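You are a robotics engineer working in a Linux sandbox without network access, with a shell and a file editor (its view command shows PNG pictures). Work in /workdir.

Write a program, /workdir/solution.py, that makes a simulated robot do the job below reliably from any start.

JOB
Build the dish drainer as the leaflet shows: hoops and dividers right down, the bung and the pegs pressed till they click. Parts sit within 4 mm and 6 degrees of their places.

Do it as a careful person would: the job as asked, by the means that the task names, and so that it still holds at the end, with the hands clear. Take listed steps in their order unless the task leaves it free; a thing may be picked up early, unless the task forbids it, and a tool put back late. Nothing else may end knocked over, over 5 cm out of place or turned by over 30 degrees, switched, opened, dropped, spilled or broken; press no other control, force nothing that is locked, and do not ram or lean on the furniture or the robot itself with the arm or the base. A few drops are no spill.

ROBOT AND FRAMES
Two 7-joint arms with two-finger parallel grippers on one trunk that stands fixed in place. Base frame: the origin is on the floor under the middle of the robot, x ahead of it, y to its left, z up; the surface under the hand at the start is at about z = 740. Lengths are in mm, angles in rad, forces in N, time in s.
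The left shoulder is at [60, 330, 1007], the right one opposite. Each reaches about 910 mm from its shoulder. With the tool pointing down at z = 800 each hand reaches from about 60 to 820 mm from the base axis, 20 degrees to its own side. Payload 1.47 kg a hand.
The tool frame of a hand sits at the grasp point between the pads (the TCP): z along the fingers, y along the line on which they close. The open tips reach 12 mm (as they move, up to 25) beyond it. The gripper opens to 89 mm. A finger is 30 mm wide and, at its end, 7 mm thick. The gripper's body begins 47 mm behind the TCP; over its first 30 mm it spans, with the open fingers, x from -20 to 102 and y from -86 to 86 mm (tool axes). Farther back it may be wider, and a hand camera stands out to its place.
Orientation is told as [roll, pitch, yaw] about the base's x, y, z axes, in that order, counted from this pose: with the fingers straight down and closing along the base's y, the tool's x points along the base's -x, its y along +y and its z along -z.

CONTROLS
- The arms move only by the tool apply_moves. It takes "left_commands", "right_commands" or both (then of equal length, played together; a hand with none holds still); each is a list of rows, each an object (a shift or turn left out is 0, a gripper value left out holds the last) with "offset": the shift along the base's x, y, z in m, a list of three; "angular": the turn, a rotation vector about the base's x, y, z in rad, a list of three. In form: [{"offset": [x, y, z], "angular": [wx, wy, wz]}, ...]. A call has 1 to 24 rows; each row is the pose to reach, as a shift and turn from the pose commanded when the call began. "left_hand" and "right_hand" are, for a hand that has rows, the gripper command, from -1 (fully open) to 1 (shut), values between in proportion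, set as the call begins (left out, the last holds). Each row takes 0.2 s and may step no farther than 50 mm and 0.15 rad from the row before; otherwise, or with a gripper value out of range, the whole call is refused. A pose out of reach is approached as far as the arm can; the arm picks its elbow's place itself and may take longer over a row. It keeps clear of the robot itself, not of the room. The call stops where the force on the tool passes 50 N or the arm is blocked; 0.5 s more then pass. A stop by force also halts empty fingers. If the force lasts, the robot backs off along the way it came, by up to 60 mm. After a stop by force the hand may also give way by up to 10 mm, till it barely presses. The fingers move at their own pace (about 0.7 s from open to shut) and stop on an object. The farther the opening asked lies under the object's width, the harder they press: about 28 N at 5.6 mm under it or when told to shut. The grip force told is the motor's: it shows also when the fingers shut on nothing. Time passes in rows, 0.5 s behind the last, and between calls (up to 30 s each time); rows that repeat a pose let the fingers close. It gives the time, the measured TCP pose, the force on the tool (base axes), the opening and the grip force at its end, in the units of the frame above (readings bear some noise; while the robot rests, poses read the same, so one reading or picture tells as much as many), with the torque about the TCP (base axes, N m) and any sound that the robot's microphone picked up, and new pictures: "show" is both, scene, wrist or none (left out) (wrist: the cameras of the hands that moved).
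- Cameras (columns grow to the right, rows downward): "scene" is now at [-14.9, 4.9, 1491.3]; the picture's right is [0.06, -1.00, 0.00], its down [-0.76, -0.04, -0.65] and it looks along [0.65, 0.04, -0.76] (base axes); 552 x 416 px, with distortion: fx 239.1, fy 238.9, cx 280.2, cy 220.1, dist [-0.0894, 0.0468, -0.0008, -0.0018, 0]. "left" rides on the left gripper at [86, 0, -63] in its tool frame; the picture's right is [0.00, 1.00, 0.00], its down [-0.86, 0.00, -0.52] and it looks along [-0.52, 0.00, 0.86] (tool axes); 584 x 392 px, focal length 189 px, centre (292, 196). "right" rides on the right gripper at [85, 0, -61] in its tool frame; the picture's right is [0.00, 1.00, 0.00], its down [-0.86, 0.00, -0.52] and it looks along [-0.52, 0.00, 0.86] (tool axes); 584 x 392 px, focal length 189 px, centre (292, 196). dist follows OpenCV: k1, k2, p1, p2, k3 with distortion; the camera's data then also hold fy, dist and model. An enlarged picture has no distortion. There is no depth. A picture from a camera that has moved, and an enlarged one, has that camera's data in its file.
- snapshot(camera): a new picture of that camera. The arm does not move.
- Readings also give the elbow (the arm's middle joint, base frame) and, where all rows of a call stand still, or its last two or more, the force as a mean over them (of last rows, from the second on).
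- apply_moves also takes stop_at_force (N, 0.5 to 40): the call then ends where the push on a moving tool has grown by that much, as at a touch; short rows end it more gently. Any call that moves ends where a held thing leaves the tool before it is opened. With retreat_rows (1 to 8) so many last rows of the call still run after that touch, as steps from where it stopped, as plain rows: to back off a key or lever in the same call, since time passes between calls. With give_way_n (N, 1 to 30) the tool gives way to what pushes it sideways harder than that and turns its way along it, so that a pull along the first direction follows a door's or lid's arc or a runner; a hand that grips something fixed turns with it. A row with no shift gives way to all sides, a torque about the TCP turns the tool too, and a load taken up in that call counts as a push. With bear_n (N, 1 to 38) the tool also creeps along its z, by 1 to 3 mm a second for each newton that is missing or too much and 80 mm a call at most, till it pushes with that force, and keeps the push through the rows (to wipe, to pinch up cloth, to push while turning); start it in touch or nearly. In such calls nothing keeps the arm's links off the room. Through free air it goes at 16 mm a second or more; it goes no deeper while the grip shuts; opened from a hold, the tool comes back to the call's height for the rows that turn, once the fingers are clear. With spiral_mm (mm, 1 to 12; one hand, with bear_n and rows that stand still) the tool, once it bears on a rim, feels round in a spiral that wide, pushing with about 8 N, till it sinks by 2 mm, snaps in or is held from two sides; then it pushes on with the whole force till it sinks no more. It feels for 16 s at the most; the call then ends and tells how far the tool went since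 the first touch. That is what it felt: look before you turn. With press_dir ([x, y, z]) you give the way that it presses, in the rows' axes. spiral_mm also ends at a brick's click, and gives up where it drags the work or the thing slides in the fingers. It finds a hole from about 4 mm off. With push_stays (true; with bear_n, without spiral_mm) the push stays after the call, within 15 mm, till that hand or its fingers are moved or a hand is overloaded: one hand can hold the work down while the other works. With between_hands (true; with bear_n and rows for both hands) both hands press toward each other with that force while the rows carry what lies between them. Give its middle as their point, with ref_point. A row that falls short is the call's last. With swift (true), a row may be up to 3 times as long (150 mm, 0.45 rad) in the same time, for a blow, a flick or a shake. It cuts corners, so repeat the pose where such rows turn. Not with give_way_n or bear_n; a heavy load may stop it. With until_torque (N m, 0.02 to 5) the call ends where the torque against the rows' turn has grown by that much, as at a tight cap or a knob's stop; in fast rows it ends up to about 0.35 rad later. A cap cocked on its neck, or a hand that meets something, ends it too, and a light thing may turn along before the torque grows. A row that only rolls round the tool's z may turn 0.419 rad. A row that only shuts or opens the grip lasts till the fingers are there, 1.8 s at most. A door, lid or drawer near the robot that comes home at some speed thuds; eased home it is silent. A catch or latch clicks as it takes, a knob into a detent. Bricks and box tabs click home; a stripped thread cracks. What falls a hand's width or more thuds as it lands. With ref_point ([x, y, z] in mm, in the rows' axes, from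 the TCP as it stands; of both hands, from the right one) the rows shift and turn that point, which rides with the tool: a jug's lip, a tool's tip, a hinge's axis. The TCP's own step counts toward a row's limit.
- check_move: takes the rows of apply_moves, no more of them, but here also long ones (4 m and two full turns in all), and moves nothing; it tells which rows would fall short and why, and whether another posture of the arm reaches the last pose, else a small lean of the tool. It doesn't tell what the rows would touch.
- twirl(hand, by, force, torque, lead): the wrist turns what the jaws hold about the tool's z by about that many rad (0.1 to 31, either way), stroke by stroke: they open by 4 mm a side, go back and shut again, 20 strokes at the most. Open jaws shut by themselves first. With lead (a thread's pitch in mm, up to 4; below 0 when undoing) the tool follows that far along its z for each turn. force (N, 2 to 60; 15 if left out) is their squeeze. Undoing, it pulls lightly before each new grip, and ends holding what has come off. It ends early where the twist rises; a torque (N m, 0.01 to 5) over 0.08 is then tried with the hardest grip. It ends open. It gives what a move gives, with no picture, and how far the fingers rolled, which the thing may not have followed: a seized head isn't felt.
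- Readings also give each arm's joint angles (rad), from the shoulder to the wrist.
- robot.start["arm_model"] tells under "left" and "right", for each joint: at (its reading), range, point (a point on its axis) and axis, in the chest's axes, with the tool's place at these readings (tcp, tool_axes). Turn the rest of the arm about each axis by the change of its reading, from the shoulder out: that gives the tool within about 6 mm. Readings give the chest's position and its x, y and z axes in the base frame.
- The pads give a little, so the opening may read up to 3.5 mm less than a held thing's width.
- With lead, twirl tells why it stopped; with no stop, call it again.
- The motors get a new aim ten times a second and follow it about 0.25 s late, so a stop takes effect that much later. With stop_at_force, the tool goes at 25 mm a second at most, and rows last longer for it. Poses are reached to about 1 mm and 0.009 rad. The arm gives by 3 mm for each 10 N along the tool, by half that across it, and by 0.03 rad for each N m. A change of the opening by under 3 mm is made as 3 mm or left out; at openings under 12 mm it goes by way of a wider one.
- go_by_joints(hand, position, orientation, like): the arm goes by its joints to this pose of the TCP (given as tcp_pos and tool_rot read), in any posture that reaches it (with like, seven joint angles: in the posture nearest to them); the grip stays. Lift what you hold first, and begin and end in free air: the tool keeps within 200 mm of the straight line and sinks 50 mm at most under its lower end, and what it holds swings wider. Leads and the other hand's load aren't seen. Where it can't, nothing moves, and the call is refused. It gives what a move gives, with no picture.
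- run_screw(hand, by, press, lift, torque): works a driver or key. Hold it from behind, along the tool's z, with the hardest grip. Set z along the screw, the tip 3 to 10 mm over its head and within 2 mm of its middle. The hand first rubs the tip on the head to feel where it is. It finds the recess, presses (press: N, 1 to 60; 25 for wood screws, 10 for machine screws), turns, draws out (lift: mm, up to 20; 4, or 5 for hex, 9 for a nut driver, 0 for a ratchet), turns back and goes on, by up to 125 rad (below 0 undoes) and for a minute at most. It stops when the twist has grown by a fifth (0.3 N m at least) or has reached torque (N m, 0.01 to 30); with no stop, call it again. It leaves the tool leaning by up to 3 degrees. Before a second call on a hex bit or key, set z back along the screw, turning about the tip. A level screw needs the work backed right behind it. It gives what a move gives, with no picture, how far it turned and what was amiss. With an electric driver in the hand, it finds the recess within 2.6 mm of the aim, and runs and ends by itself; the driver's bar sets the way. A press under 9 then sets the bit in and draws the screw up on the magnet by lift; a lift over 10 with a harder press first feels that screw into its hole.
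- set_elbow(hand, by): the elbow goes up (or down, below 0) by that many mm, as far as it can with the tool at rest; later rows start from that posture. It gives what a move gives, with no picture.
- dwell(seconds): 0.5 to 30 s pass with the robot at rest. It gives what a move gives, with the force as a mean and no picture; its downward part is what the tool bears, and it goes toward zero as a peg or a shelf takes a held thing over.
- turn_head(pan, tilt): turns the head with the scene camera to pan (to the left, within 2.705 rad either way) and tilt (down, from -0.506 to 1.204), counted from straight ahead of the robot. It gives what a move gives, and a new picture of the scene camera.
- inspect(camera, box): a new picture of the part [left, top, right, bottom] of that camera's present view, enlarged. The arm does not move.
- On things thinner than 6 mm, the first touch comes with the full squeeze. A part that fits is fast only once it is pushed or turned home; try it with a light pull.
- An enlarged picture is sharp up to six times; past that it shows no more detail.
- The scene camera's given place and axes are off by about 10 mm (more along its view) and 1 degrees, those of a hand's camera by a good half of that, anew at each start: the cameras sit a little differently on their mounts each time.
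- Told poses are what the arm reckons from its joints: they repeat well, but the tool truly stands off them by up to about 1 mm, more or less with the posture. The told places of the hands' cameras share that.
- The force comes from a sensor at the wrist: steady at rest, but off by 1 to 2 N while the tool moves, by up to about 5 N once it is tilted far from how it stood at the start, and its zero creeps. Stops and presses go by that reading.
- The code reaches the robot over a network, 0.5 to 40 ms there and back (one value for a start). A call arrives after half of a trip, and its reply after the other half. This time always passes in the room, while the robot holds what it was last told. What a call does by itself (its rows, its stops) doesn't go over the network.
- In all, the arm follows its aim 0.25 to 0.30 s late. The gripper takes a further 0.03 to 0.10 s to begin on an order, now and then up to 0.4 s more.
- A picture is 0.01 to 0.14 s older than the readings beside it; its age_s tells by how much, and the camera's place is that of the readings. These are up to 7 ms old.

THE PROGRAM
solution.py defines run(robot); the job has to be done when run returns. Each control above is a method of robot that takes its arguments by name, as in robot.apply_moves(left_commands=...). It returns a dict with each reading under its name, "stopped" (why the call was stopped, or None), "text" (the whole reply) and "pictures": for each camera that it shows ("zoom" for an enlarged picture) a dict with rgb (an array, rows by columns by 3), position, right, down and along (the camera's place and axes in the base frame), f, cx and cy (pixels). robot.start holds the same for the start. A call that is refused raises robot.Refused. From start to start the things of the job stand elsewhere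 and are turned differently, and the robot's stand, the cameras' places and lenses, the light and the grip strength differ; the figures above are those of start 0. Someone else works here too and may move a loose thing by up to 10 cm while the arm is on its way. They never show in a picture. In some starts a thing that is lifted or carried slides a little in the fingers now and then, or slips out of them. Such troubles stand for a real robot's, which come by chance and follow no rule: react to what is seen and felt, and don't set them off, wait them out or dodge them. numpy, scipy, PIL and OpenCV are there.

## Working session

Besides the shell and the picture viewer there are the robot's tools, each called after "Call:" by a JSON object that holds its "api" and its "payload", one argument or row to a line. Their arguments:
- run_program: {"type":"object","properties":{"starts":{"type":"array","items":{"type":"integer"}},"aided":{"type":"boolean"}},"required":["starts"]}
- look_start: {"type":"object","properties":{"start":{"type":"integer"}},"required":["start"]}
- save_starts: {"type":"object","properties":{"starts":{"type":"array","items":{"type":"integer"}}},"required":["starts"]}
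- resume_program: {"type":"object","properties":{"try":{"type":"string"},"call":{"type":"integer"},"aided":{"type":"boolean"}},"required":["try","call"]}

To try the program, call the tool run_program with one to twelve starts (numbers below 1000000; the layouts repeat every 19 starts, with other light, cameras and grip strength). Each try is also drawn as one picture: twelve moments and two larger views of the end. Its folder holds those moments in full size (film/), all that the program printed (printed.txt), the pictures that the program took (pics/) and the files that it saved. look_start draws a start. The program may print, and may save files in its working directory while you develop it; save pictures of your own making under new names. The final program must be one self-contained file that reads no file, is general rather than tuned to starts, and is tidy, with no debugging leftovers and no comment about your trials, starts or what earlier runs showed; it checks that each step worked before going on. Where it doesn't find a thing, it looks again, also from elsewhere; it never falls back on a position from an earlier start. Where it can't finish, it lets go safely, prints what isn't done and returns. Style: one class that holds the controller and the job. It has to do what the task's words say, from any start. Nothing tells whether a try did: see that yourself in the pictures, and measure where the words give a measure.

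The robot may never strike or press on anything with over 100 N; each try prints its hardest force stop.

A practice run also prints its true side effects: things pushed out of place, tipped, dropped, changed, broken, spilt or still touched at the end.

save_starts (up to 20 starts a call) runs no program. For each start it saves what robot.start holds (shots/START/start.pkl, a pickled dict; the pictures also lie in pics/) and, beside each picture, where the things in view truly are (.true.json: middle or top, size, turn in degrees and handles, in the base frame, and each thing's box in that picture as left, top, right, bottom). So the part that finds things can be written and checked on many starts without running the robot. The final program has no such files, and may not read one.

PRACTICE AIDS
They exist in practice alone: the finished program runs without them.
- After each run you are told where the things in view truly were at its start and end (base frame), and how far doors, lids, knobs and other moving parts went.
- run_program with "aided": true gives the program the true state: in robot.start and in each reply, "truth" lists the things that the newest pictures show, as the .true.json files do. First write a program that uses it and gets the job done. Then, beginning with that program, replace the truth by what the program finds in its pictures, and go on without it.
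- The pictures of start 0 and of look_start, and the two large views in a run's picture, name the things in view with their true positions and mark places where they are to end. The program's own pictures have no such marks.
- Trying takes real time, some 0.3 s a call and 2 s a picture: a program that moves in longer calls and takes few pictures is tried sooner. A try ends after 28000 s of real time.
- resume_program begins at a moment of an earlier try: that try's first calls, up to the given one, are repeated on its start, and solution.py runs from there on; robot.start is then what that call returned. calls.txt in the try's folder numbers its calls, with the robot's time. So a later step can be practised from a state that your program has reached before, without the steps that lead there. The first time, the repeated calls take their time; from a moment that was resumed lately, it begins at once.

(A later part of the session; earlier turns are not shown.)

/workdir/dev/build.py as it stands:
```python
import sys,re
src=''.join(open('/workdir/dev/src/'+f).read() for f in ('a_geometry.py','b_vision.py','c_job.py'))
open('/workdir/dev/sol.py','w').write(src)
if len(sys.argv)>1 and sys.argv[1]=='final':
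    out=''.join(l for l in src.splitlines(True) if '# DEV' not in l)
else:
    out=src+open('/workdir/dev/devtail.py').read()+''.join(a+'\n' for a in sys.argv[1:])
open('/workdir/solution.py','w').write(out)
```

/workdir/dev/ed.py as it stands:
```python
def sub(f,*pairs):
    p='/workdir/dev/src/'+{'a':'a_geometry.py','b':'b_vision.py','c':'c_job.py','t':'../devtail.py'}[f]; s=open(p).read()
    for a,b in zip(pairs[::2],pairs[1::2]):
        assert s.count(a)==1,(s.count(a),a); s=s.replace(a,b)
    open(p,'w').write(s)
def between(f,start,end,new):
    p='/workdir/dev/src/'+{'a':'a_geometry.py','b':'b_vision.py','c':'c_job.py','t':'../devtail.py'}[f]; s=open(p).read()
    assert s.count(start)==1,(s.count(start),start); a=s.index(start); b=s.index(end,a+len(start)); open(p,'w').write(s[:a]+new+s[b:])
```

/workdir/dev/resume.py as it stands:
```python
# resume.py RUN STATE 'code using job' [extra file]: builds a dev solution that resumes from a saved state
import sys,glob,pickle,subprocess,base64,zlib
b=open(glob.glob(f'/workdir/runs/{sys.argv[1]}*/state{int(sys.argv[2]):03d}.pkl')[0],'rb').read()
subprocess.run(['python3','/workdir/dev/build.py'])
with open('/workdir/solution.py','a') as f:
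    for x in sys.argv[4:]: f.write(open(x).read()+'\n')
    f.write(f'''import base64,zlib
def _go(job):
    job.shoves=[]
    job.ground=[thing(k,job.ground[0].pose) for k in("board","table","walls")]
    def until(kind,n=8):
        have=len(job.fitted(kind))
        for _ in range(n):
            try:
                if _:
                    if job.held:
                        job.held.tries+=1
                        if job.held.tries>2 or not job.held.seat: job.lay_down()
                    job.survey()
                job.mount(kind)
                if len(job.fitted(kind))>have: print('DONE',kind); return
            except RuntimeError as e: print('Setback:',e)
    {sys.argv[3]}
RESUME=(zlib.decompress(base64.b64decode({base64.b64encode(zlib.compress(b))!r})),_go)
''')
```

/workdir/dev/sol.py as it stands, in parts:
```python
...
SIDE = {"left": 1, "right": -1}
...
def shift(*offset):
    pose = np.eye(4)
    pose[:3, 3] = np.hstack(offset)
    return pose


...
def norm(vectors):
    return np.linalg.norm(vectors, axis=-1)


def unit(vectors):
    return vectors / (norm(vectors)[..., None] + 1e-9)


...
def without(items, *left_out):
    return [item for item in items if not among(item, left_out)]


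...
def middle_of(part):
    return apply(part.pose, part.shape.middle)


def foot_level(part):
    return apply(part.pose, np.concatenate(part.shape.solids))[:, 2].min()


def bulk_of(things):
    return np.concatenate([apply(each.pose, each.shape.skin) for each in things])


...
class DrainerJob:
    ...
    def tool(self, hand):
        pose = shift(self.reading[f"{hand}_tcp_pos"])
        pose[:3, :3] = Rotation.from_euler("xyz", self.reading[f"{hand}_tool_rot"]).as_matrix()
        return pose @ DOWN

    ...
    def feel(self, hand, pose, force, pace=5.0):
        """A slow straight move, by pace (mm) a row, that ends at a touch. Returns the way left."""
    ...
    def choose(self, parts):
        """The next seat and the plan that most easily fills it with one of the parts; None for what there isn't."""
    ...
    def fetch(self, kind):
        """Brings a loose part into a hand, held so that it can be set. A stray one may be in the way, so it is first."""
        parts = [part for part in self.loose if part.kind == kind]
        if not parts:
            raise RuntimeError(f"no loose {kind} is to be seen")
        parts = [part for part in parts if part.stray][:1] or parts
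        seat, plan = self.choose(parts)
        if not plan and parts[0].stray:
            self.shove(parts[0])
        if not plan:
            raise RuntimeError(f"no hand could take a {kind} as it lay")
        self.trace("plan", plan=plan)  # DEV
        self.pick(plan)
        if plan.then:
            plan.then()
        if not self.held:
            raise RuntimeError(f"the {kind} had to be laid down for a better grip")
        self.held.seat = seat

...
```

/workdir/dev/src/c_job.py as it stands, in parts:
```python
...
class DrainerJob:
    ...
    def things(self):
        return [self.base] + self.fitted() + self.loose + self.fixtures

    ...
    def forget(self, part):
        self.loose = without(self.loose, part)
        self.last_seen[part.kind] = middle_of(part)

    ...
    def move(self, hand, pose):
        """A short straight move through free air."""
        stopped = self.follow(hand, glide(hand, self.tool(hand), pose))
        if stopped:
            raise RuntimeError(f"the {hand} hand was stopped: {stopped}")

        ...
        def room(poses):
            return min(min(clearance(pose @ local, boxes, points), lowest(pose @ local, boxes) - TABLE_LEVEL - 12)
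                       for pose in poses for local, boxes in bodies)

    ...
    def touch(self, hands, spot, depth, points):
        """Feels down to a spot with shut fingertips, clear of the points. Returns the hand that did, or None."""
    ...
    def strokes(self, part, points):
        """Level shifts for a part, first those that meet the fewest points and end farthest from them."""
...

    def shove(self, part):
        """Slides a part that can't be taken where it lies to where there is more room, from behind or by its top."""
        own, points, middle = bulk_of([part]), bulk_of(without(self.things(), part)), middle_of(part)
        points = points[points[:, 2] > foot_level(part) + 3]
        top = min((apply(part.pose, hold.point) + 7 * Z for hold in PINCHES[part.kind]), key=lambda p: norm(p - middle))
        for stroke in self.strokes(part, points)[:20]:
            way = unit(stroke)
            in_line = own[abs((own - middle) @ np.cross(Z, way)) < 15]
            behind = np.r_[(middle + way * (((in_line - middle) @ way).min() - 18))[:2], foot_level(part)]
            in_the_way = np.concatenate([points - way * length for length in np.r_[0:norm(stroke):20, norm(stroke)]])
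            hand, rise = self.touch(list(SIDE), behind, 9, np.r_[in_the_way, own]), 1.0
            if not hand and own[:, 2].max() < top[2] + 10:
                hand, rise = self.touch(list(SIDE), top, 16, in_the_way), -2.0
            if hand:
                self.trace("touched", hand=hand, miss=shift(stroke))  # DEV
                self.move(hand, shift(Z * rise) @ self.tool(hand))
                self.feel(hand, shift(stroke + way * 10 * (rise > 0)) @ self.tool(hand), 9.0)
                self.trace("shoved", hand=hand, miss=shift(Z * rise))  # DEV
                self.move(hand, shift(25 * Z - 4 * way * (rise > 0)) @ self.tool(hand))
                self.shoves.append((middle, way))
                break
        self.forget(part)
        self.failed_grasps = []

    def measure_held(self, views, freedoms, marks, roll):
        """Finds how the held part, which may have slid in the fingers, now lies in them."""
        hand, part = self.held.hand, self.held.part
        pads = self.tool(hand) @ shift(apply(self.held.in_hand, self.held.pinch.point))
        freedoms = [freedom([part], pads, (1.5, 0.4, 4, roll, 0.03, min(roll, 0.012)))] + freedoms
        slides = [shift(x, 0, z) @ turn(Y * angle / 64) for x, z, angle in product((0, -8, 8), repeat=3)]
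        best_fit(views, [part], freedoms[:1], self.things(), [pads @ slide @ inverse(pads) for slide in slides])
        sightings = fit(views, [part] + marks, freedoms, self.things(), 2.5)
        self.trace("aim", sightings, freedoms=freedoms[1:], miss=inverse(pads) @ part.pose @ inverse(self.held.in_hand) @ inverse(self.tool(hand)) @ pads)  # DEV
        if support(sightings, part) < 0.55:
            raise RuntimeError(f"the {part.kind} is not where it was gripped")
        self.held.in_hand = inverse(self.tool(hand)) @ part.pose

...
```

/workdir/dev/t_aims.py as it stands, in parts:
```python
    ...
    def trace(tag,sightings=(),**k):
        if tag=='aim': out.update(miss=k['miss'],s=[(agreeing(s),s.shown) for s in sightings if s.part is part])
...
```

```bash
cd /workdir; cat dev/src/a_geometry.py
```

```text
"""Builds the dish drainer in the leaflet's order: bung, hoops, caddy, dividers, pegs.

Parts are found by fitting their outlines to the pictures. Poses are 4 x 4 matrices in mm. A part's frame
sits in the middle of its foot, z up and x across its flat side; the base's frame sits on its deck.
"""
from itertools import product
from types import SimpleNamespace as Item

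import cv2
import numpy as np
from scipy.spatial import cKDTree
from scipy.spatial.transform import Rotation

X, Y, Z = np.eye(3)
SIDE = {"left": 1, "right": -1}
OTHER = {"left": "right", "right": "left"}
TABLE_LEVEL = 740.0
DOWN = np.diag([-1.0, 1.0, -1.0, 1.0])
JAW_BOXES = 8


# ---------------------------------------------------------------- poses

def shift(*offset):
    pose = np.eye(4)
    pose[:3, 3] = np.hstack(offset)
    return pose


def turn(vector):
    pose = np.eye(4)
    pose[:3, :3] = cv2.Rodrigues(np.asarray(vector, float))[0]
    return pose


def turn_between(start, end):
    return Rotation.from_matrix(end[:3, :3] @ start[:3, :3].T).as_rotvec()


def apply(pose, points):
    return points @ pose[:3, :3].T + pose[:3, 3]


def inverse(pose):
    return np.linalg.inv(pose)


def norm(vectors):
    return np.linalg.norm(vectors, axis=-1)


def unit(vectors):
    return vectors / (norm(vectors)[..., None] + 1e-9)


def dot(a, b):
    return (a * b).sum(-1)


def wrap(angle):
    return (angle + np.pi) % (2 * np.pi) - np.pi


def ramp(value, low, high):
    return np.clip((value - low) / (high - low), 0, 1)


def swing(start, end):
    """The shortest turn, as a vector, that takes one direction to another."""
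    axis = np.cross(start, end)
    return unit(axis) * np.arctan2(norm(axis), start @ end)


def frame_of(y_axis, z_axis):
    pose = np.eye(4)
    pose[:3, :3] = np.c_[np.cross(y_axis, z_axis), y_axis, z_axis]
    return pose


def upright(pose, position):
    """A level pose at a position, with the heading of the given one."""
    return shift(position) @ turn(Z * np.arctan2(pose[1, 0], pose[0, 0]))


def slant(pose):
    """How far a tool leans from pointing straight down."""
    return np.arccos(np.clip(-pose[2, 2], -1, 1))


def tool_pose(position, heading, tilt=0.0):
    """Fingers down and leaning toward the heading by tilt; the camera is on the heading's side."""
    return shift(position) @ turn(Z * (heading + np.pi)) @ DOWN @ turn(Y * tilt)


def alike(pose, other, distance):
    return norm((pose - other)[:3, 3]) < distance and norm(turn_between(pose, other)) < 0.25


def among(item, items):
    return any(item is other for other in items)


def without(items, *left_out):
    return [item for item in items if not among(item, left_out)]


# ---------------------------------------------------------------- shapes

def ring(radius, height=0.0):
    angles = np.linspace(0, 2 * np.pi, 24, endpoint=False)
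    return np.c_[radius * np.cos(angles), radius * np.sin(angles), np.full(24, height)]


def lathe(*profile):
    return np.concatenate([ring(radius, height) for radius, height in profile])


def box(x, y, z):
    """Low and high corner; a single number is a half width."""
    return np.array([span if np.ndim(span) else (-span, span) for span in (x, y, z)], float).T


def corners(bounds):
    return np.array(list(product(*bounds.T)))


def skin(boxes, step=7.0):
    """Points on the faces of boxes."""
    points = []
    for low, high in boxes:
        axes = [np.linspace(a, b, int((b - a) / step) + 2) for a, b in zip(low, high)]
        grid = np.stack(np.meshgrid(*axes), -1).reshape(-1, 3)
        points.append(grid[((grid == low) | (grid == high)).any(1)])
    return np.concatenate(points)


def hoop_solids():
    bend = [apply(shift(0, 20, 67.3) @ turn(X * angle), ring(5.9) + 25 * Y) for angle in np.linspace(0, np.pi / 2, 5)]
    half = [lathe((3.5, 0), (5.9, 4)) + 45 * Y] + bend
    rings = half + [points * (1, -1, 1) for points in half[::-1]]
    return [np.r_[a, b] for a, b in zip(rings, rings[1:])]


def shape(colour, solids, boxes, marks=(), **more):
    """Convex solids give the outline, marks are dark openings, boxes stand in for the bulk."""
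    bulk = np.array(boxes)
    middle = (bulk[:, 0].min(0) + bulk[:, 1].max(0)) / 2
    return Item(colour=colour, solids=solids, marks=list(marks), boxes=bulk, skin=skin(bulk), middle=middle, **more)


HOOP_PLACES = [(-118 + 34 * k, 42) for k in range(5)]
PEG_PLACES = [(-118 + 64 * k, -70) for k in range(4)]
DRAIN_PLACE = (122, -70)
BASE_HEIGHT = 22.0
BOARD_HEIGHT = 12.0

SHAPES = {
    "base": shape(
        "dark",
        [ring(6.25) + (x, y + side, 0) for x, y in HOOP_PLACES for side in (-45, 45)]
        + [lathe((4.15, 0), (4.15, 12)) + (x, y, 0) for x, y in PEG_PLACES] + [ring(9.15) + (*DRAIN_PLACE, 0)],
        [box(150, 110, (-BASE_HEIGHT, 0)), box((67, 133), (-16, 100), (0, 13))]
        + [box(x, 110, (0, 7)) for x in ((-150, -146), (146, 150))]
        + [box(150, y, (0, 7)) for y in ((-110, -106), (106, 110))]
        + [box(3, 3, (0, 11)) + (x, y, 0) for x, y in PEG_PLACES]),
    "bung": shape(
        "dark", [lathe((8, 0), (9, 1.5), (9, 10)), lathe((15, 10), (15, 14)), lathe((8, 14), (8, 28), (6, 30))],
        [box(14, 14, (0, 14)), box(8, 8, (14, 30))], round=True, height=30),
    "hoop": shape(
        "teal", hoop_solids(),
        [box(6, (-51, -39), (0, 78)), box(6, (39, 51), (0, 78)), box(6, 46, (78, 98))], round=False, height=98),
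    "caddy": shape(
        "dark", [corners(box(27.2, 52.1, (0, 80)))], [box(27.2, 52.1, (0, 80))],
        marks=[corners(box(24.7, 49.6, (80, 80)))], round=False, height=80),
    "divider": shape(
        "orange", [np.r_[corners(box(2, 23.5, (0, 76))), corners(box(2, 13, (76, 96)))]],
        [box(2, 23.5, (0, 84)), box(2, 18, (84, 96))], round=False, height=96),
    "peg": shape(
        "yellow", [lathe((9.7, 0), (9.7, 11.3), (7.4, 20.8)), lathe((7.4, 20.8), (7.4, 97.5), (4, 103))],
        [box(9.5, 9.5, (0, 18)), box(7.4, 7.4, (18, 103))], round=True, height=103),
    "rack": shape(None, [], [box(22, (-58, -32), (0, 24)), box(22, (32, 58), (0, 24))]),
    "holder": shape(None, [], [box(7, 29, (0, 16))]),
    "leaflet": shape(None, [], [box((0, 4), 230, (0, 290))]),
    "board": shape(None, [], [box(165, 420, (0, BOARD_HEIGHT))]),
    "table": shape(None, [], [box((-400, 370), 600, (-10, 0))]),
    "walls": shape(None, [], [box((-400, 370), (600, 620), (0, 400)), box((370, 390), 600, (0, 400))]),
}


def thing(kind, pose, stray=False):
    """A stray part is one that has left the place where the kit had it."""
    return Item(kind=kind, shape=SHAPES[kind], pose=pose, stray=stray)


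def middle_of(part):
    return apply(part.pose, part.shape.middle)


def foot_level(part):
    return apply(part.pose, np.concatenate(part.shape.solids))[:, 2].min()


def bulk_of(things):
    return np.concatenate([apply(each.pose, each.shape.skin) for each in things])


# ---------------------------------------------------------------- arm and gripper

def shoulder(hand):
    return np.array([60.0, 330.0 * SIDE[hand], 1007.0])


def joint_angles(hand, poses):
    """Elbow-up joint angles for tool poses, and by how much (rad) each stays within comfortable limits."""
    poses = np.reshape(poses, (-1, 4, 4))
    tool_x, tool_z = poses[:, :3, 0], poses[:, :3, 2]
    flange = poses[:, :3, 3] - 247 * tool_z - shoulder(hand)
    upper, fore = np.hypot(52.5, 293), np.hypot(77.5, 342.5)
    crank = -unit(flange - dot(flange, tool_z)[:, None] * tool_z)
    for _ in range(20):
        wrist = flange + 76 * crank
        out = unit(wrist * (1, 1, 0))
        bend = np.arccos(np.clip((dot(wrist, wrist) - upper ** 2 - fore ** 2) / (2 * upper * fore), -1, 1))
        lean = np.arctan2(dot(wrist, out), wrist[:, 2]) - np.arctan2(fore * np.sin(bend), upper + fore * np.cos(bend))
        q2, q4 = lean - 0.1773, bend + 0.3998
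        forearm = out * np.sin(q2 + q4)[:, None] + Z * np.cos(q2 + q4)[:, None]
        change = -unit(forearm - dot(forearm, tool_z)[:, None] * tool_z) - crank
        crank = unit(crank + 0.7 * change)
    across = np.cross(Z, out)
    q1 = np.arctan2(out[:, 1], out[:, 0])
    q5 = np.arctan2(dot(tool_z, across), dot(tool_z, np.cross(across, forearm)))
    q6 = np.arccos(np.clip(dot(forearm, tool_z), -1, 1))
    q7 = np.arctan2(-dot(tool_x, np.cross(tool_z, crank)), -dot(tool_x, crank))
    side = -SIDE[hand]
    angles = np.c_[side * q1, q2, 0 * q1, q4, side * q5, q6, side * q7]
    ease = np.min([q4 - 0.72, 2.95 - q4, 2.0 - abs(q5), q6 - 0.25, 2.85 - abs(q7)], axis=0)
    return angles, np.where(norm(change) < 0.01, ease, -1.0)


def finger_reach(gap):
    """How far the fingertips stand out beyond the tool point."""
    return np.sqrt(55 ** 2 - (gap / 2 - 9) ** 2) - 30.5


def gripper_boxes(gap):
    """Boxes round the jaws, in pairs from the fingertips up, and after them those of the body and the camera."""
    tip, half = finger_reach(gap), gap / 2
    sided = [(15, (half, half + 6.5), (tip - 17, tip)),
             (15, (half, half + 11.5), (tip - 38, tip - 17)),
             (17, (half, half + 20), (tip - 50, tip - 38)),
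             (18, (max(half - 15, min(half, 6)), max(half + 38, 50)), (-62, tip - 50))]
    boxes = [box(x, sorted(side * np.array(y)), z) for x, y, z in sided for side in (-1, 1)]
    return np.array(boxes + [box(28, 52, (-75, -47)), box(40, 52, (-250, -75)), box((-62, -38), 22, (-150, -65)),
                             box((70, 110), 20, (-90, -47)), box((28, 90), 10, (-105, -75))])


def clearance(pose, boxes, points):
    """The least distance from boxes at a pose to any of the points."""
    local = apply(inverse(pose), points)
    local = local[((local > boxes[:, 0].min(0) - 40) & (local < boxes[:, 1].max(0) + 40)).all(1)][:, None]
    outside = np.maximum(np.maximum(boxes[:, 0] - local, local - boxes[:, 1]), 0)
    return norm(outside).min(initial=40.0)


def room_among(things, points):
    """How near points come to any of the things, taken a little wider than they are."""
    return min(clearance(each.pose, each.shape.boxes + box(2.5, 2.5, 0), points) for each in things)


def lowest(pose, boxes):
    up = pose[2, :3]
    return pose[2, 3] + np.minimum(boxes[:, 0] * up, boxes[:, 1] * up).sum(1).min()


def glide(hand, start, end):
    """Poses one row apart on a straight line, eased at both ends, turning the way the wrist can."""
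    def split(pose):
        lean = swing(-Z, pose[:3, 2])
        camera = turn(-lean)[:3, :3] @ pose[:3, 0]
        out = pose[:3, 3] - 247 * pose[:3, 2] - shoulder(hand)
        bearing = np.arctan2(out[1], out[0])
        return np.r_[pose[:3, 3], lean, bearing + wrap(np.arctan2(camera[1], camera[0]) - bearing)]

    a, b = split(start), split(end)
    change = b - a
    rows = int(max(norm(change[:3]) / 42, (norm(change[3:6]) + abs(change[6])) / 0.125)) + 1
    speed = np.convolve(np.ones(rows), np.ones(3 if rows > 1 else 1))
    states = a + np.outer(np.cumsum(speed) / speed.sum(), change)
    return [shift(state[:3]) @ turn(state[3:6]) @ tool_pose(0 * Z, state[6]) for state in states]
```

```bash
cd /workdir; ls runs/035_start83 | head -30; head -c 600 runs/035_start83/calls.txt; echo; grep -n "touched\|shoved" runs/035_start83/trace.txt | cut -c1-260; ls runs/033_start83/state*.pkl | tail -12
```

```text
calls.txt
film
film.png
pics
printed.txt
solution.py
state013.pkl
state039.pkl
state065.pkl
state079.pkl
tape.pkl
trace.txt
v027_stray.jpg
v053_stray.jpg
v079_stray.jpg
v084_look.jpg
v097_aim.jpg
v108_aim.jpg
v116_check.jpg
1 4.0 s go_by_joints
2 7.1 s go_by_joints
3 7.1 s inspect
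4 7.1 s inspect
5 7.1 s inspect
6 13.2 s go_by_joints
7 15.8 s apply_moves
8 15.8 s inspect
9 19.9 s apply_moves
10 19.9 s inspect
11 24.2 s apply_moves
12 24.2 s inspect
13 29.2 s apply_moves
14 29.2 s inspect
15 31.0 s apply_moves
16 33.2 s go_by_joints
17 36.7 s go_by_joints
18 38.5 s apply_moves
19 38.5 s inspect
20 42.7 s apply_moves
21 42.7 s inspect
22 46.9 s apply_moves
23 46.9 s inspect
24 51.8 s apply_moves
25 51.9 s inspect
26 53.6 s apply_moves
27 55.9 s go_by_joints
28 56.2 s inspect
29 56.4 s inspect
30 56.4 s inspect
31 5
1:5 t646 touched miss [ 10.1 -17.2   0. ] [0. 0. 0.] p [647.4 244.5 780.1] F [-0.2  0.2  0.2] gap 0.0 g 22.4 
2:7 t648 shoved miss [-0. -0. -2.] [0. 0. 0.] p [652.2 236.3 780. ] F [ 0.9 -0.4  3.1] gap 0.0 g 22.1 
6:31 t694 touched miss [14.  14.3  0. ] [0. 0. 0.] p [646.1 245.  780. ] F [-0.1  0.1  0.3] gap 0.0 g 23.4 
7:33 t696 shoved miss [-0. -0. -2.] [0. 0. 0.] p [652.8 250.8 779.8] F [-0.4  0.   0.3] gap 0.0 g 22.4 
11:57 t742 touched miss [ 16.9 108.7   0. ] [0. 0. 0.] p [638.1 225.2 779. ] F [-0.2  0.2  0.3] gap 0.0 g 23.0 
12:59 t748 shoved miss [0. 0. 1.] [0. 0. 0.] p [654.1 329.6 779.9] F [ 0.  -0.1 -0.2] gap 0.0 g 22.6 
runs/033_start83/state443.pkl
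runs/033_start83/state455.pkl
runs/033_start83/state469.pkl
runs/033_start83/state481.pkl
runs/033_start83/state502.pkl
runs/033_start83/state529.pkl
runs/033_start83/state547.pkl
runs/033_start83/state561.pkl
runs/033_start83/state589.pkl
runs/033_start83/state618.pkl
runs/033_start83/state637.pkl
runs/033_start83/state651.pkl
```

```bash
cd /workdir; for s in $(ls runs/033_start83/state*.pkl | sed 's/.*state//; s/.pkl//'); do n=$((10#$s)); echo -n "$n:"; awk -v n=$n '$1==n{printf "%s  ", $2}' runs/033_start83/calls.txt; done; echo; head -c 300 runs/035_start83/calls.txt | head -3; sed -n '/^2[0-9][0-9] /p' runs/035_start83/calls.txt | head -2; wc -l runs/035_start83/calls.txt; cat dev/devtail.py | head -120
```

```text
31:56.5  50:81.6  64:106.4  92:144.6  113:173.1  127:198.4  163:273.2  187:307.3  207:333.4  229:361.7  249:388.0  270:416.6  284:442.9  306:476.6  325:503.1  339:527.5  351:552.0  365:576.4  377:606.1  391:632.4  403:660.5  417:686.6  429:714.2  443:740.3  455:767.3  469:791.9  481:821.5  502:851.6  529:884.1  547:907.1  561:933.6  589:967.8  618:1005.3  637:1030.1  651:1053.8  
1 4.0 s go_by_joints
2 7.1 s go_by_joints
3 7.1 s inspect
200 325.0 s apply_moves
201 326.6 s apply_moves
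507 runs/035_start83/calls.txt


# ================================================================ development only
import pickle, time, traceback, copy
np.set_printoptions(precision=1, suppress=True, linewidth=200)
RESUME=None; STOP_AFTER=None
def overlay(sightings):
    ims=[]
    views=[]
    for s in sightings:
        if not among(s.view,views): views.append(s.view)
    for v in views:
        im=np.ascontiguousarray((np.clip(v.image/1.15,0,1)**0.8*255).astype('u1')[...,::-1])
        for s in sightings:
            if s.view is not v: continue
            P,N=outline(v,[apply(s.part.pose,q) for q in s.part.shape.solids],5)
            for u in project(v,P): cv2.circle(im,(int(np.clip(u[0],-9,9999)),int(np.clip(u[1],-9,9999))),0,(255,128,0),-1)
            if len(s.edges):
                e,n=misfit(s)[:2]
                for u,g in zip(s.edges,abs(e)<.3+2.5*n): cv2.circle(im,(int(u[0]),int(u[1])),1,(0,255,0) if g else (0,0,255),-1)
        ims.append(im)
    h=max(i.shape[0] for i in ims)
    return np.hstack([np.pad(i,((0,h-i.shape[0]),(0,0),(0,0))) for i in ims])
class Tap:
    def __init__(s,robot): s.r=robot; s.start=robot.start; s.Refused=robot.Refused; s.log=[('start',{},s.pack(robot.start))]; s.n=0; s.dir="."; s.verbose=0; s.truth=[]
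    def pack(s,r):
        r=dict(r); r['pictures']={k:dict(p,rgb=cv2.imencode('.png',p['rgb'])[1]) for k,p in (r.get('pictures') or {}).items()}; return r
    def __getattr__(s,name):
        def call(**k):
            r=getattr(s.r,name)(**k); s.n+=1; s.log.append((name,k,s.pack(r)))
            if r.get('truth'): s.truth=r['truth']['things'] if isinstance(r['truth'],dict) else r['truth']
            if name not in('inspect','snapshot'):
                if r.get('heard') and 'snap' not in str(r['heard']): print('  HEARD',s.n,r['heard'])
                if r['stopped'] and 'as much as was asked' not in r['stopped']: print('  STOP',s.n,r['stopped'][:150])
            return r
        return call
LINES=[]
def trace(self,tag,sightings=None,**k):
    n=getattr(self.robot,'n',0); out=[f'{n} t{self.reading["time_s"]:.0f} {tag}']
    if sightings:
        cv2.imwrite(f'{getattr(self.robot,"dir",".")}/v{n:03d}_{tag}.jpg',overlay(sightings))
        out.append(' '.join(f'{s.view.camera[0]}:{s.part.kind[:3]} {agreeing(s)}/{s.shown}' for s in sightings if s.part is sightings[0].part or s.part.kind in('base','caddy')))
    if 'expected' in k: p=sightings[0].part; out.append(f'at {middle_of(p)} d {middle_of(p)-k["expected"]} up {(p.pose[:3,2]*100).round()}'+(f' foot {foot_level(p):.1f}' if p.stray else ''))
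    if tag=='stray' or tag=='look' and sightings[0].part.stray:
        p=sightings[0].part; T=[t for t in getattr(self.robot,'truth',[]) if p.kind in t['name'].split()[-1]]
        if T: t=min(T,key=lambda t:norm(np.array(t['centre'])-middle_of(p))); out.append(f'TRUE {np.array(t["centre"])} tilt {t.get("tilt")}')
    if 'freedoms' in k: out+= [f'{f.moved[:3]}{np.degrees(f.moved[3:])}' if f.frame is not None else f'{f.moved[:3]}' for f in k['freedoms']]
    if 'miss' in k: out.append(f'miss {k["miss"][:3,3]} {np.degrees(turn_between(np.eye(4),k["miss"]))}')
    if 'height' in k: out.append(f'h {k["height"]:.1f}')
    if 'plan' in k:
        p=k['plan']; q=joint_angles(p.hand,[p.part.pose@p.grasp])[0]
        out.append(f'{p.part.kind} {p.hand} tilt {np.degrees(slant(p.part.pose@p.grasp)):.0f} cost {p.cost:.0f} q4 {q[0,3]:.2f} q7 {q[0,6]:.1f}'+(f' {p.then.__name__} pinch {p.pinch.point} w {p.pinch.width} overlap {p.overlap}' if p.then else ''))
    if 'hand' in k:
        h=k['hand']
        out.append(f'p {self.tool(h)[:3,3]} F {self.force(h)} gap {self.gap(h)} g {self.reading[h+"_gripper_force"]} {self.reading.get("heard") or ""}')
    if tag=='survey':
        out.append(f'base {self.base.pose[:3,3]} {np.degrees(np.arctan2(*self.base.pose[1::-1,0])):.1f}')
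        out.append(' '.join(f'{p.kind[:3]}{middle_of(p).round().astype(int)}' for p in self.loose if p.kind in('bung','caddy') or p.pose[2,2]<.95)+f' n{len(self.loose)}')
    if tag in('survey','plan','locate'):
        pickle.dump({k:v for k,v in self.__dict__.items() if k not in('robot',)},open(f'{getattr(self.robot,"dir",".")}/state{n:03d}.pkl','wb'))
    LINES.append(' '.join(out))
    if getattr(self.robot,'verbose',0): print(LINES[-1])
DrainerJob.trace=trace
_print=print
def print(*a):
    t=' '.join(map(str,a)); LINES.append(t)
    if not t.startswith(('  cand','plays')): _print(t)
def run(robot):
    tap=Tap(robot); t0=time.time()
    try:
        if RESUME:
            job=DrainerJob.__new__(DrainerJob); job.__dict__.update(pickle.loads(RESUME[0])); job.robot=tap
            for t in job.things(): t.shape=SHAPES[t.kind]
            job.reading=tap.dwell(seconds=0.5); RESUME[1](job)
        else:
            DrainerJob(tap).build()
    except Exception: print(traceback.format_exc()[-900:])
    print('calls',tap.n,'real',round(time.time()-t0),'cpu',round(time.process_time()))
    pickle.dump(tap.log,open('tape.pkl','wb')); open('trace.txt','w').write('\n'.join(LINES)+'\n')
```

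```bash
cd /workdir/dev; python3 - <<'E'
from ed import sub
sub('c','''                self.feel(hand, shift(stroke + way * 10 * (rise > 0)) @ self.tool(hand), 9.0)
''','''                self.feel(hand, shift(stroke + way * 10 * (rise > 0)) @ self.tool(hand), 9.0 if rise > 0 else 20.0)
''')
E
python3 resume.py 033_start83 391 'until("divider",6)'; echo ok
```

```text
ok
```

Call:
{"api": "resume_program", "payload": {
  "try": "033_start83",
  "call": 391,
  "aided": true
}}

```text
start 83: the program ran to its end; ended at 840 s after 116 calls; force stops 0; side effects: none; picture: runs/036_start83/film.png
truly, at the start (base frame, mm): drainer base middle [673.0, -9.0, 769.0], turned -92.0 degrees; plate hoop middle [760.0, 192.0, 802.0], turned -92.0 degrees; plate hoop middle [762.0, 235.0, 802.0], turned -92.0 degrees; plate hoop middle [763.0, 278.0, 802.0], turned -92.0 degrees; plate hoop middle [765.0, 321.0, 802.0], turned -92.0 degrees; plate hoop middle [767.0, 364.0, 802.0], turned -92.0 degrees; flatware caddy middle [676.0, -274.0, 792.0], turned 97.0 degrees; caddy divider middle [606.0, 223.0, 800.0], turned -92.0 degrees; caddy divider middle [609.0, 303.0, 800.0], turned -92.0 degrees; glass peg middle [575.0, -206.0, 803.0], turned -92.0 degrees; glass peg middle [573.0, -264.0, 803.0], turned -92.0 degrees; glass peg middle [571.0, -322.0, 803.0], turned -92.0 degrees; glass peg middle [569.0, -380.0, 803.0], turned -92.0 degrees; drain bung middle [741.0, -344.0, 767.0], turned -79.0 degrees
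truly, at the end (base frame, mm): drainer base middle [673.0, -9.0, 769.0], turned -92.0 degrees; plate hoop middle [713.0, -29.0, 808.0], turned 88.0 degrees; plate hoop middle [715.0, 5.0, 808.0], turned -92.0 degrees; plate hoop middle [716.0, 39.0, 808.0], turned -92.0 degrees; plate hoop middle [717.0, 73.0, 808.0], turned -92.0 degrees; plate hoop middle [719.0, 107.0, 808.0], turned -92.0 degrees; flatware caddy middle [710.0, -111.0, 814.0], turned 88.0 degrees; caddy divider middle [728.0, -112.0, 826.0], turned 88.0 degrees; caddy divider middle [609.0, 303.0, 800.0], turned -92.0 degrees; glass peg middle [575.0, -206.0, 803.0], turned -92.0 degrees; glass peg middle [573.0, -264.0, 803.0], turned -92.0 degrees; glass peg middle [571.0, -322.0, 803.0], turned -92.0 degrees; glass peg middle [569.0, -380.0, 803.0], turned -92.0 degrees; drain bung middle [598.0, -129.0, 779.0], turned 97.0 degrees; beige kit board middle [683.0, -10.0, 758.0], turned -92.0 degrees; dish drainer leaflet middle [995.0, -35.0, 873.0], turned -89.0 degrees
Setback: no hand could take a divider as it lay
Setback: no hand could take a divider as it lay
Setback: no hand could take a divider as it lay
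DONE divider
calls 116 real 313 cpu 22
```

```bash
cd /workdir; cut -c1-230 runs/036_start83/trace.txt | head -16; sed -n '391,440p' runs/036_start83/calls.txt | head -12; cat dev/t_calls.py
```

```text
5 t646 touched miss [ 10.1 -17.2   0. ] [0. 0. 0.] p [647.7 245.6 780.1] F [-0.2  0.3  0.4] gap 0.0 g 23.0 
7 t648 shoved miss [-0. -0. -2.] [0. 0. 0.] p [656.8 228.7 779.9] F [-1.8  2.4  5.4] gap 0.0 g 21.9 
Setback: no hand could take a divider as it lay
13 t654 locate
27 t678 stray l:div 131/140 l:div 135/140 l:div 136/139 s:div 100/102 at [645.7 237.4 754. ] d [ -5.3   5.2 -17.3] up [15. 99. -1.] foot 751.4 TRUE [645. 236. 754.] tilt 90
31 t692 touched miss [14.  14.3  0. ] [0. 0. 0.] p [646.9 245.1 779.9] F [-0.3  0.1  0.8] gap 0.0 g 22.8 
33 t694 shoved miss [-0. -0. -2.] [0. 0. 0.] p [661.1 260.1 779.9] F [-2.1 -0.9  4.7] gap 0.0 g 22.2 
Setback: no hand could take a divider as it lay
39 t699 locate
53 t724 stray l:div 135/140 l:div 136/140 l:div 137/139 s:div 61/62 at [646.5 289.9 753.6] d [ -6.2   5.1 -17.7] up [12. 99. -0.] foot 751.2 TRUE [646. 289. 754.] tilt 90
57 t738 touched miss [ 17.1 108.7   0. ] [0. 0. 0.] p [638.2 224.  779. ] F [0.2 0.3 0.8] gap 0.0 g 22.1 
59 t745 shoved miss [0. 0. 1.] [0. 0. 0.] p [655.3 334.9 780.4] F [-0.3  0.1  0.7] gap 0.0 g 22.6 
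Setback: no hand could take a divider as it lay
65 t751 locate
79 t775 stray l:div 137/140 l:div 135/140 l:div 137/139 s:div 115/115 at [645.4 389.8 753.1] d [ -7.4   1.9 -18.1] up [-15.  99.  -0.] foot 750.7 TRUE [645. 389. 754.] tilt 90
79 t775 plan divider left tilt 1 cost 87 q4 1.70 q7 -1.5 <lambda> pinch [ 0.  0. 38.] w 47 overlap 2.0
391 632.4 s inspect
392 633.4 s dwell
393 637.4 s apply_moves
394 640.5 s go_by_joints
395 643.7 s apply_moves
396 645.9 s apply_moves
397 646.7 s apply_moves
398 648.0 s apply_moves
399 648.9 s apply_moves
400 651.3 s apply_moves
401 653.7 s go_by_joints
402 653.7 s inspect
import sys,pickle,glob,numpy as np
log=pickle.load(open(glob.glob(f'/workdir/runs/{sys.argv[1]}*/tape.pkl')[0],'rb'))
for n in range(int(sys.argv[2]),int(sys.argv[3])+1):
    name,k,r=log[n]
    if name=='inspect': print(n,name,k); continue
    h=k.get('hand') or ('left' if 'left_commands' in k else 'right')
    rows=k.get(h+'_commands',[])
    print(n,name,h,len(rows),np.round(1000*np.array(rows[-1]['offset'])) if rows else '',{a:b for a,b in k.items() if a not in(h+'_commands','hand','like','position','orientation')},r[h+'_tcp_pos'],r[h+'_tool_rot'],'F',r[h+'_wrist_force'],'gap',r[h+'_finger_gap'],(r['stopped'] or '')[:60],r.get('heard') or '')
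```

```bash
cd /workdir/dev; cat t_shove.py; python3 - <<'E'
import re
from ed import sub
s=open('src/c_job.py').read()
a=s.index('    def shove(self, part):'); b=s.index('    def measure_held(')
new='''    def shove(self, part):
        """Pushes a part that can't be taken where it lies to where there is more room."""
        own, points, middle = bulk_of([part]), bulk_of(without(self.things(), part)), middle_of(part)
        points = points[points[:, 2] > foot_level(part) + 3]
        for stroke in self.strokes(part, points)[:40]:
            way = unit(stroke)
            in_line = own[abs((own - middle) @ np.cross(Z, way)) < 15]
            behind = np.r_[(middle + way * (((in_line - middle) @ way).min() - 18))[:2], foot_level(part)]
            in_the_way = [points - way * length for length in np.r_[0:norm(stroke):20, norm(stroke)]]
            hand = self.touch(list(SIDE), behind, 9, np.concatenate(in_the_way + [own]))
            if hand:
                self.trace("touched", hand=hand, miss=shift(stroke))  # DEV
                self.move(hand, shift(Z) @ self.tool(hand))
                self.feel(hand, shift(stroke + 10 * way) @ self.tool(hand), 9.0)
                self.trace("shoved", hand=hand)  # DEV
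                self.move(hand, shift(25 * Z - 4 * way) @ self.tool(hand))
                self.shoves.append((middle, way))
                break
        self.forget(part)
        self.failed_grasps = []

'''
open('src/c_job.py','w').write(s[:a]+new+s[b:])
E
python3 resume.py 033_start83 391 'until("divider",6)'; echo ok
```

```text
exec(open('/workdir/dev/replay.py').read().split("if __name__")[0])
j=job_at(sys.argv[1],int(sys.argv[2])); t=j.robot; t.verbose=1
part=[p for p in j.loose if p.stray][0]
j.fingers=j.approach=j.move=lambda *a:None
j.feel=lambda h,p,*a:print('feel',h,p[:3,3],np.degrees(slant(p)).round())
pts=bulk_of(without(j.things(),part)); pts=pts[pts[:,2]>foot_level(part)+3]
print(middle_of(part),[s[:2].round().tolist() for s in j.strokes(part,pts)[:10]])
t0=time.time(); j.shove(part); print(time.time()-t0)
ok
```

Call:
{"api": "resume_program", "payload": {
  "try": "033_start83",
  "call": 391,
  "aided": true
}}

```text
start 83: the program ran to its end; ended at 923 s after 138 calls; force stops 0; side effects: none; picture: runs/037_start83/film.png
truly, at the start (base frame, mm): drainer base middle [673.0, -9.0, 769.0], turned -92.0 degrees; plate hoop middle [760.0, 192.0, 802.0], turned -92.0 degrees; plate hoop middle [762.0, 235.0, 802.0], turned -92.0 degrees; plate hoop middle [763.0, 278.0, 802.0], turned -92.0 degrees; plate hoop middle [765.0, 321.0, 802.0], turned -92.0 degrees; plate hoop middle [767.0, 364.0, 802.0], turned -92.0 degrees; flatware caddy middle [676.0, -274.0, 792.0], turned 97.0 degrees; caddy divider middle [606.0, 223.0, 800.0], turned -92.0 degrees; caddy divider middle [609.0, 303.0, 800.0], turned -92.0 degrees; glass peg middle [575.0, -206.0, 803.0], turned -92.0 degrees; glass peg middle [573.0, -264.0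, 803.0], turned -92.0 degrees; glass peg middle [571.0, -322.0, 803.0], turned -92.0 degrees; glass peg middle [569.0, -380.0, 803.0], turned -92.0 degrees; drain bung middle [741.0, -344.0, 767.0], turned -79.0 degrees
truly, at the end (base frame, mm): drainer base middle [673.0, -9.0, 769.0], turned -92.0 degrees; plate hoop middle [713.0, -29.0, 808.0], turned 88.0 degrees; plate hoop middle [715.0, 5.0, 808.0], turned -92.0 degrees; plate hoop middle [716.0, 39.0, 808.0], turned -92.0 degrees; plate hoop middle [717.0, 73.0, 808.0], turned -92.0 degrees; plate hoop middle [719.0, 107.0, 808.0], turned -92.0 degrees; flatware caddy middle [710.0, -111.0, 814.0], turned 88.0 degrees; caddy divider middle [647.0, 233.0, 754.0], turned -6.0 degrees; caddy divider middle [609.0, 303.0, 800.0], turned -92.0 degrees; glass peg middle [575.0, -206.0, 803.0], turned -92.0 degrees; glass peg middle [573.0, -264.0, 803.0], turned -92.0 degrees; glass peg middle [571.0, -322.0, 803.0], turned -92.0 degrees; glass peg middle [569.0, -380.0, 803.0], turned -92.0 degrees; drain bung middle [598.0, -129.0, 779.0], turned 97.0 degrees; beige kit board middle [683.0, -10.0, 758.0], turned -92.0 degrees
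Setback: no hand could take a divider as it lay
Setback: no hand could take a divider as it lay
Setback: no hand could take a divider as it lay
Setback: no hand could take a divider as it lay
Setback: no hand could take a divider as it lay
Setback: no hand could take a divider as it lay
calls 138 real 416 cpu 59
```

```bash
cd /workdir/dev; cut -c1-200 ../runs/037_start83/trace.txt | grep -v locate | head -12; python3 - <<'E'
from ed import sub
sub('c','''        """Brings a loose part into a hand, held so that it can be set. A stray one may be in the way, so it is first."""
        parts = [part for part in self.loose if part.kind == kind]
        if not parts:
            raise RuntimeError(f"no loose {kind} is to be seen")
        parts = [part for part in parts if part.stray][:1] or parts
        seat, plan = self.choose(parts)
        if not plan and parts[0].stray:
            self.shove(parts[0])
        if not plan:
            raise RuntimeError(f"no hand could take a {kind} as it lay")
''','''        """Brings a loose part into a hand, held so that it can be set. Stray ones go first: they may be in the way."""
        parts = [part for part in self.loose if part.kind == kind]
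        if not parts:
            raise RuntimeError(f"no loose {kind} is to be seen")
        strays = [part for part in parts if part.stray]
        for group in filter(None, [[part] for part in strays] + [without(parts, *strays)]):
            seat, plan = self.choose(group)
            if plan:
                break
        else:
            for part in strays[:1]:
                self.shove(part)
            raise RuntimeError(f"no hand could take a {kind} as it lay")
''')
E
python3 resume.py 033_start83 391 'until("divider",6);until("divider",6)'; echo ok
```

```text
5 t650 touched miss [ 9.9 17.4  0. ] [0. 0. 0.] p [611.  175.2 776.1] F [0.1 0.4 0.5] gap 0.0 g 23.0 
7 t653 shoved p [614.  179.3 777. ] F [ 0.1 -0.7  0.2] gap 0.0 g 22.7 
Setback: no hand could take a divider as it lay
27 t685 stray l:div 131/140 l:div 136/140 l:div 125/139 s:div 99/101 at [646.1 238.2 754.3] d [ -6.    5.1 -16.9] up [16. 99. -1.] foot 751.6 TRUE [645. 237. 754.] tilt 90
31 t704 touched miss [  0.2 -20.    0. ] [0. 0. 0.] p [647.7 306.9 778.8] F [-0.3  0.   1.2] gap 0.0 g 22.4 
33 t706 shoved p [648.8 278.  782.6] F [-0.9  2.7  4.3] gap 0.0 g 23.4 
Setback: no hand could take a divider as it lay
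53 t739 stray l:div 136/140 l:div 136/140 l:div 135/139 s:div 101/102 at [645.8 225.6 754. ] d [ -6.9   4.8 -17.2] up [16. 99. -0.] foot 751.5 TRUE [645. 224. 754.] tilt 90
57 t758 touched miss [13.8 48.1  0. ] [0. 0. 0.] p [627.8 159.8 776. ] F [0.6 0.4 1. ] gap 0.0 g 22.5 
59 t760 shoved p [636.7 191.4 779.9] F [-0.1  0.7  0.5] gap 0.0 g 22.6 
Setback: no hand could take a divider as it lay
79 t793 stray l:div 136/140 l:div 135/140 l:div 134/139 s:div 99/102 at [648.2 238.  754.3] d [ -6.8   4.4 -17. ] up [13. 99. -1.] foot 751.8 TRUE [648. 237. 754.] tilt 90
ok
```

Call:
{"api": "resume_program", "payload": {
  "try": "033_start83",
  "call": 391,
  "aided": true
}}

```text
start 83: the program ran to its end; ended at 950 s after 161 calls; force stops 0; side effects: none; picture: runs/038_start83/film.png
truly, at the start (base frame, mm): drainer base middle [673.0, -9.0, 769.0], turned -92.0 degrees; plate hoop middle [760.0, 192.0, 802.0], turned -92.0 degrees; plate hoop middle [762.0, 235.0, 802.0], turned -92.0 degrees; plate hoop middle [763.0, 278.0, 802.0], turned -92.0 degrees; plate hoop middle [765.0, 321.0, 802.0], turned -92.0 degrees; plate hoop middle [767.0, 364.0, 802.0], turned -92.0 degrees; flatware caddy middle [676.0, -274.0, 792.0], turned 97.0 degrees; caddy divider middle [606.0, 223.0, 800.0], turned -92.0 degrees; caddy divider middle [609.0, 303.0, 800.0], turned -92.0 degrees; glass peg middle [575.0, -206.0, 803.0], turned -92.0 degrees; glass peg middle [573.0, -264.0, 803.0], turned -92.0 degrees; glass peg middle [571.0, -322.0, 803.0], turned -92.0 degrees; glass peg middle [569.0, -380.0, 803.0], turned -92.0 degrees; drain bung middle [741.0, -344.0, 767.0], turned -79.0 degrees
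truly, at the end (base frame, mm): drainer base middle [673.0, -9.0, 769.0], turned -92.0 degrees; plate hoop middle [713.0, -29.0, 808.0], turned 88.0 degrees; plate hoop middle [715.0, 5.0, 808.0], turned -92.0 degrees; plate hoop middle [716.0, 39.0, 808.0], turned -92.0 degrees; plate hoop middle [717.0, 73.0, 808.0], turned -92.0 degrees; plate hoop middle [719.0, 107.0, 808.0], turned -92.0 degrees; flatware caddy middle [710.0, -111.0, 814.0], turned 88.0 degrees; caddy divider middle [645.0, 237.0, 754.0], turned -9.0 degrees; caddy divider middle [727.0, -111.0, 826.0], turned -92.0 degrees; glass peg middle [575.0, -206.0, 803.0], turned -92.0 degrees; glass peg middle [573.0, -264.0, 803.0], turned -92.0 degrees; glass peg middle [571.0, -322.0, 803.0], turned -92.0 degrees; glass peg middle [569.0, -380.0, 803.0], turned -92.0 degrees; drain bung middle [598.0, -129.0, 779.0], turned 97.0 degrees; beige kit board middle [683.0, -10.0, 758.0], turned -92.0 degrees; dish drainer leaflet middle [995.0, -35.0, 873.0], turned -89.0 degrees
DONE divider
Setback: no hand could take a divider as it lay
Setback: no hand could take a divider as it lay
Setback: no hand could take a divider as it lay
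Setback: no hand could take a divider as it lay
Setback: no hand could take a divider as it lay
Setback: no hand could take a divider as it lay
calls 161 real 363 cpu 56
```

```bash
cd /workdir/dev; python3 - <<'E'
from ed import sub
sub('c','for z in (20, 38, 56)]','for z in (10, 24, 38, 54, 68)]')
E
python3 resume.py 033_start83 391 'until("divider",6);until("divider",6)'; echo ok
```

```text
ok
```

Call:
{"api": "resume_program", "payload": {
  "try": "033_start83",
  "call": 391,
  "aided": true
}}

```text
start 83: the program ran to its end; ended at 950 s after 162 calls; force stops 0; side effects: none; picture: runs/039_start83/film.png
truly, at the start (base frame, mm): drainer base middle [673.0, -9.0, 769.0], turned -92.0 degrees; plate hoop middle [760.0, 192.0, 802.0], turned -92.0 degrees; plate hoop middle [762.0, 235.0, 802.0], turned -92.0 degrees; plate hoop middle [763.0, 278.0, 802.0], turned -92.0 degrees; plate hoop middle [765.0, 321.0, 802.0], turned -92.0 degrees; plate hoop middle [767.0, 364.0, 802.0], turned -92.0 degrees; flatware caddy middle [676.0, -274.0, 792.0], turned 97.0 degrees; caddy divider middle [606.0, 223.0, 800.0], turned -92.0 degrees; caddy divider middle [609.0, 303.0, 800.0], turned -92.0 degrees; glass peg middle [575.0, -206.0, 803.0], turned -92.0 degrees; glass peg middle [573.0, -264.0, 803.0], turned -92.0 degrees; glass peg middle [571.0, -322.0, 803.0], turned -92.0 degrees; glass peg middle [569.0, -380.0, 803.0], turned -92.0 degrees; drain bung middle [741.0, -344.0, 767.0], turned -79.0 degrees
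truly, at the end (base frame, mm): drainer base middle [673.0, -9.0, 769.0], turned -92.0 degrees; plate hoop middle [713.0, -29.0, 808.0], turned 88.0 degrees; plate hoop middle [715.0, 5.0, 808.0], turned -92.0 degrees; plate hoop middle [716.0, 39.0, 808.0], turned -92.0 degrees; plate hoop middle [717.0, 73.0, 808.0], turned -92.0 degrees; plate hoop middle [719.0, 107.0, 808.0], turned -92.0 degrees; flatware caddy middle [710.0, -111.0, 814.0], turned 88.0 degrees; caddy divider middle [648.0, 241.0, 754.0], turned -9.0 degrees; caddy divider middle [727.0, -112.0, 826.0], turned -92.0 degrees; glass peg middle [575.0, -206.0, 803.0], turned -92.0 degrees; glass peg middle [573.0, -264.0, 803.0], turned -92.0 degrees; glass peg middle [571.0, -322.0, 803.0], turned -92.0 degrees; glass peg middle [569.0, -380.0, 803.0], turned -92.0 degrees; drain bung middle [598.0, -129.0, 779.0], turned 97.0 degrees; beige kit board middle [683.0, -10.0, 758.0], turned -92.0 degrees; dish drainer leaflet middle [995.0, -35.0, 873.0], turned -89.0 degrees
DONE divider
Setback: no hand could take a divider as it lay
Setback: no hand could take a divider as it lay
Setback: no hand could take a divider as it lay
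Setback: no hand could take a divider as it lay
Setback: no hand could take a divider as it lay
Setback: no hand could take a divider as it lay
calls 162 real 326 cpu 58
```

```bash
cd /workdir/dev; cat replay.py | head -60; grep -n "stray\|plan\|touch\|shov" ../runs/039_start83/trace.txt | cut -c1-200; ls ../runs/039_start83/state*
```

```text
import sys,pickle,os,glob
exec(open('/workdir/solution.py').read()); 
class End(BaseException): pass
class Tape:
    Refused=type('Refused',(Exception,),{})
    def __init__(s,run,at=0):
        s.log=pickle.load(open(glob.glob(f'/workdir/runs/{run}*/tape.pkl')[0],'rb')); s.start=s.unpack(s.log[0][2]); s.n=at; s.dir='/tmp/v/r'; s.verbose=1
        os.makedirs(s.dir,exist_ok=True)
    def unpack(s,r): return dict(r,pictures={k:dict(p,rgb=cv2.imdecode(p['rgb'],1)) for k,p in r['pictures'].items()})
    def __getattr__(s,name):
        def call(**k):
            s.n+=1
            if s.n>=len(s.log) or s.log[s.n][0]!=name or s.log[s.n][1].get('camera')!=k.get('camera'): raise End(f'tape ends/diverges at {s.n}: {name} vs {s.log[s.n][0] if s.n<len(s.log) else None}')
            return s.unpack(s.log[s.n][2])
        return call
def job_at(run,n):
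    t=Tape(run,n); job=DrainerJob.__new__(DrainerJob); job.__dict__.update(pickle.load(open(glob.glob(f'/workdir/runs/{run}*/state{n:03d}.pkl')[0],'rb'))); job.robot=t
    for q in job.things(): q.shape=SHAPES[q.kind]; q.stray=getattr(q,'stray',False)
    for k,v in dict(ground=[],last_seen={},failed_grasps=[],shoves=[]).items(): job.__dict__.setdefault(k,v)
    return job
print=_print
if __name__=='__main__':
    try: DrainerJob(Tape(sys.argv[1])).build()
    except End as e: print(e)
1:1 t633 plan divider right tilt 44 cost 64 q4 0.80 q7 -1.3
13:29 t685 touched miss [  5.3 -19.3   0. ] [0. 0. 0.] p [627.6 304.2 784.3] F [-0.1  0.2  0.3] gap 0.0 g 22.3 
14:31 t687 shoved p [634.5 274.8 785.1] F [0.  0.1 0.3] gap 0.0 g 22.2 
17:51 t720 stray l:div 130/140 l:div 135/139 l:div 135/139 s:div 100/102 at [645.6 237.4 753.7] d [ -5.5   5.5 -17.7] up [15. 99. -0.] foot 751.1 TRUE [645. 237. 754.] tilt 90
18:55 t736 touched miss [ 9.9 17.4  0. ] [0. 0. 0.] p [610.7 175.3 776.1] F [-0.2  0.3  0.2] gap 0.0 g 22.6 
19:57 t738 shoved p [613.3 179.3 777.2] F [-0.4 -1.8  0.9] gap 0.0 g 22.4 
22:77 t771 stray l:div 134/140 l:div 135/140 l:div 136/139 s:div 99/101 at [646.2 238.2 753.9] d [ -6.    4.6 -17.5] up [15. 99. -0.] foot 751.5 TRUE [645. 237. 754.] tilt 90
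23:81 t789 touched miss [  5.3 -19.3   0. ] [0. 0. 0.] p [628.2 304.2 784.1] F [0.3 0.2 1.2] gap 0.0 g 22.2 
24:83 t792 shoved p [635.  275.5 784.6] F [-0.2  0.1  0.1] gap 0.0 g 22.5 
27:103 t824 stray l:div 134/140 l:div 136/140 l:div 136/139 s:div 100/101 at [646.2 238.3 753.7] d [ -5.6   5.  -17.6] up [15. 99. -0.] foot 751.3 TRUE [645. 237. 754.] tilt 90
28:107 t843 touched miss [ 9.8 17.4  0. ] [0. 0. 0.] p [611.8 176.3 776. ] F [0.5 0.4 0.9] gap 0.0 g 22.3 
29:109 t845 shoved p [614.  179.1 777.3] F [ 0.5 -2.5 -0.9] gap 0.0 g 22.5 
32:129 t878 stray l:div 135/140 l:div 135/139 l:div 135/139 s:div 99/101 at [646.  238.4 753.9] d [ -6.2   5.1 -17.4] up [16. 99. -1.] foot 751.2 TRUE [645. 237. 754.] tilt 90
33:133 t896 touched miss [  5.4 -19.3   0. ] [0. 0. 0.] p [627.4 305.1 784.5] F [-0.3  0.4  0.3] gap 0.0 g 22.4 
34:135 t898 shoved p [635.8 275.9 785.6] F [-0.4  0.1  0.2] gap 0.0 g 22.6 
37:155 t928 stray l:div 133/140 l:div 135/140 l:div 135/139 s:div 99/101 at [646.3 238.4 754.1] d [ -5.9   4.9 -17.3] up [15. 99. -1.] foot 751.6 TRUE [645. 237. 754.] tilt 90
38:159 t947 touched miss [ 9.8 17.4  0. ] [0. 0. 0.] p [611.6 175.9 775.8] F [-0.3  0.2  0.6] gap 0.0 g 22.5 
39:161 t949 shoved p [614.8 182.4 776.3] F [-0.6 -0.5 -0.1] gap 0.0 g 22.6 
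../runs/039_start83/state001.pkl
../runs/039_start83/state037.pkl
../runs/039_start83/state063.pkl
../runs/039_start83/state089.pkl
../runs/039_start83/state115.pkl
../runs/039_start83/state141.pkl
```

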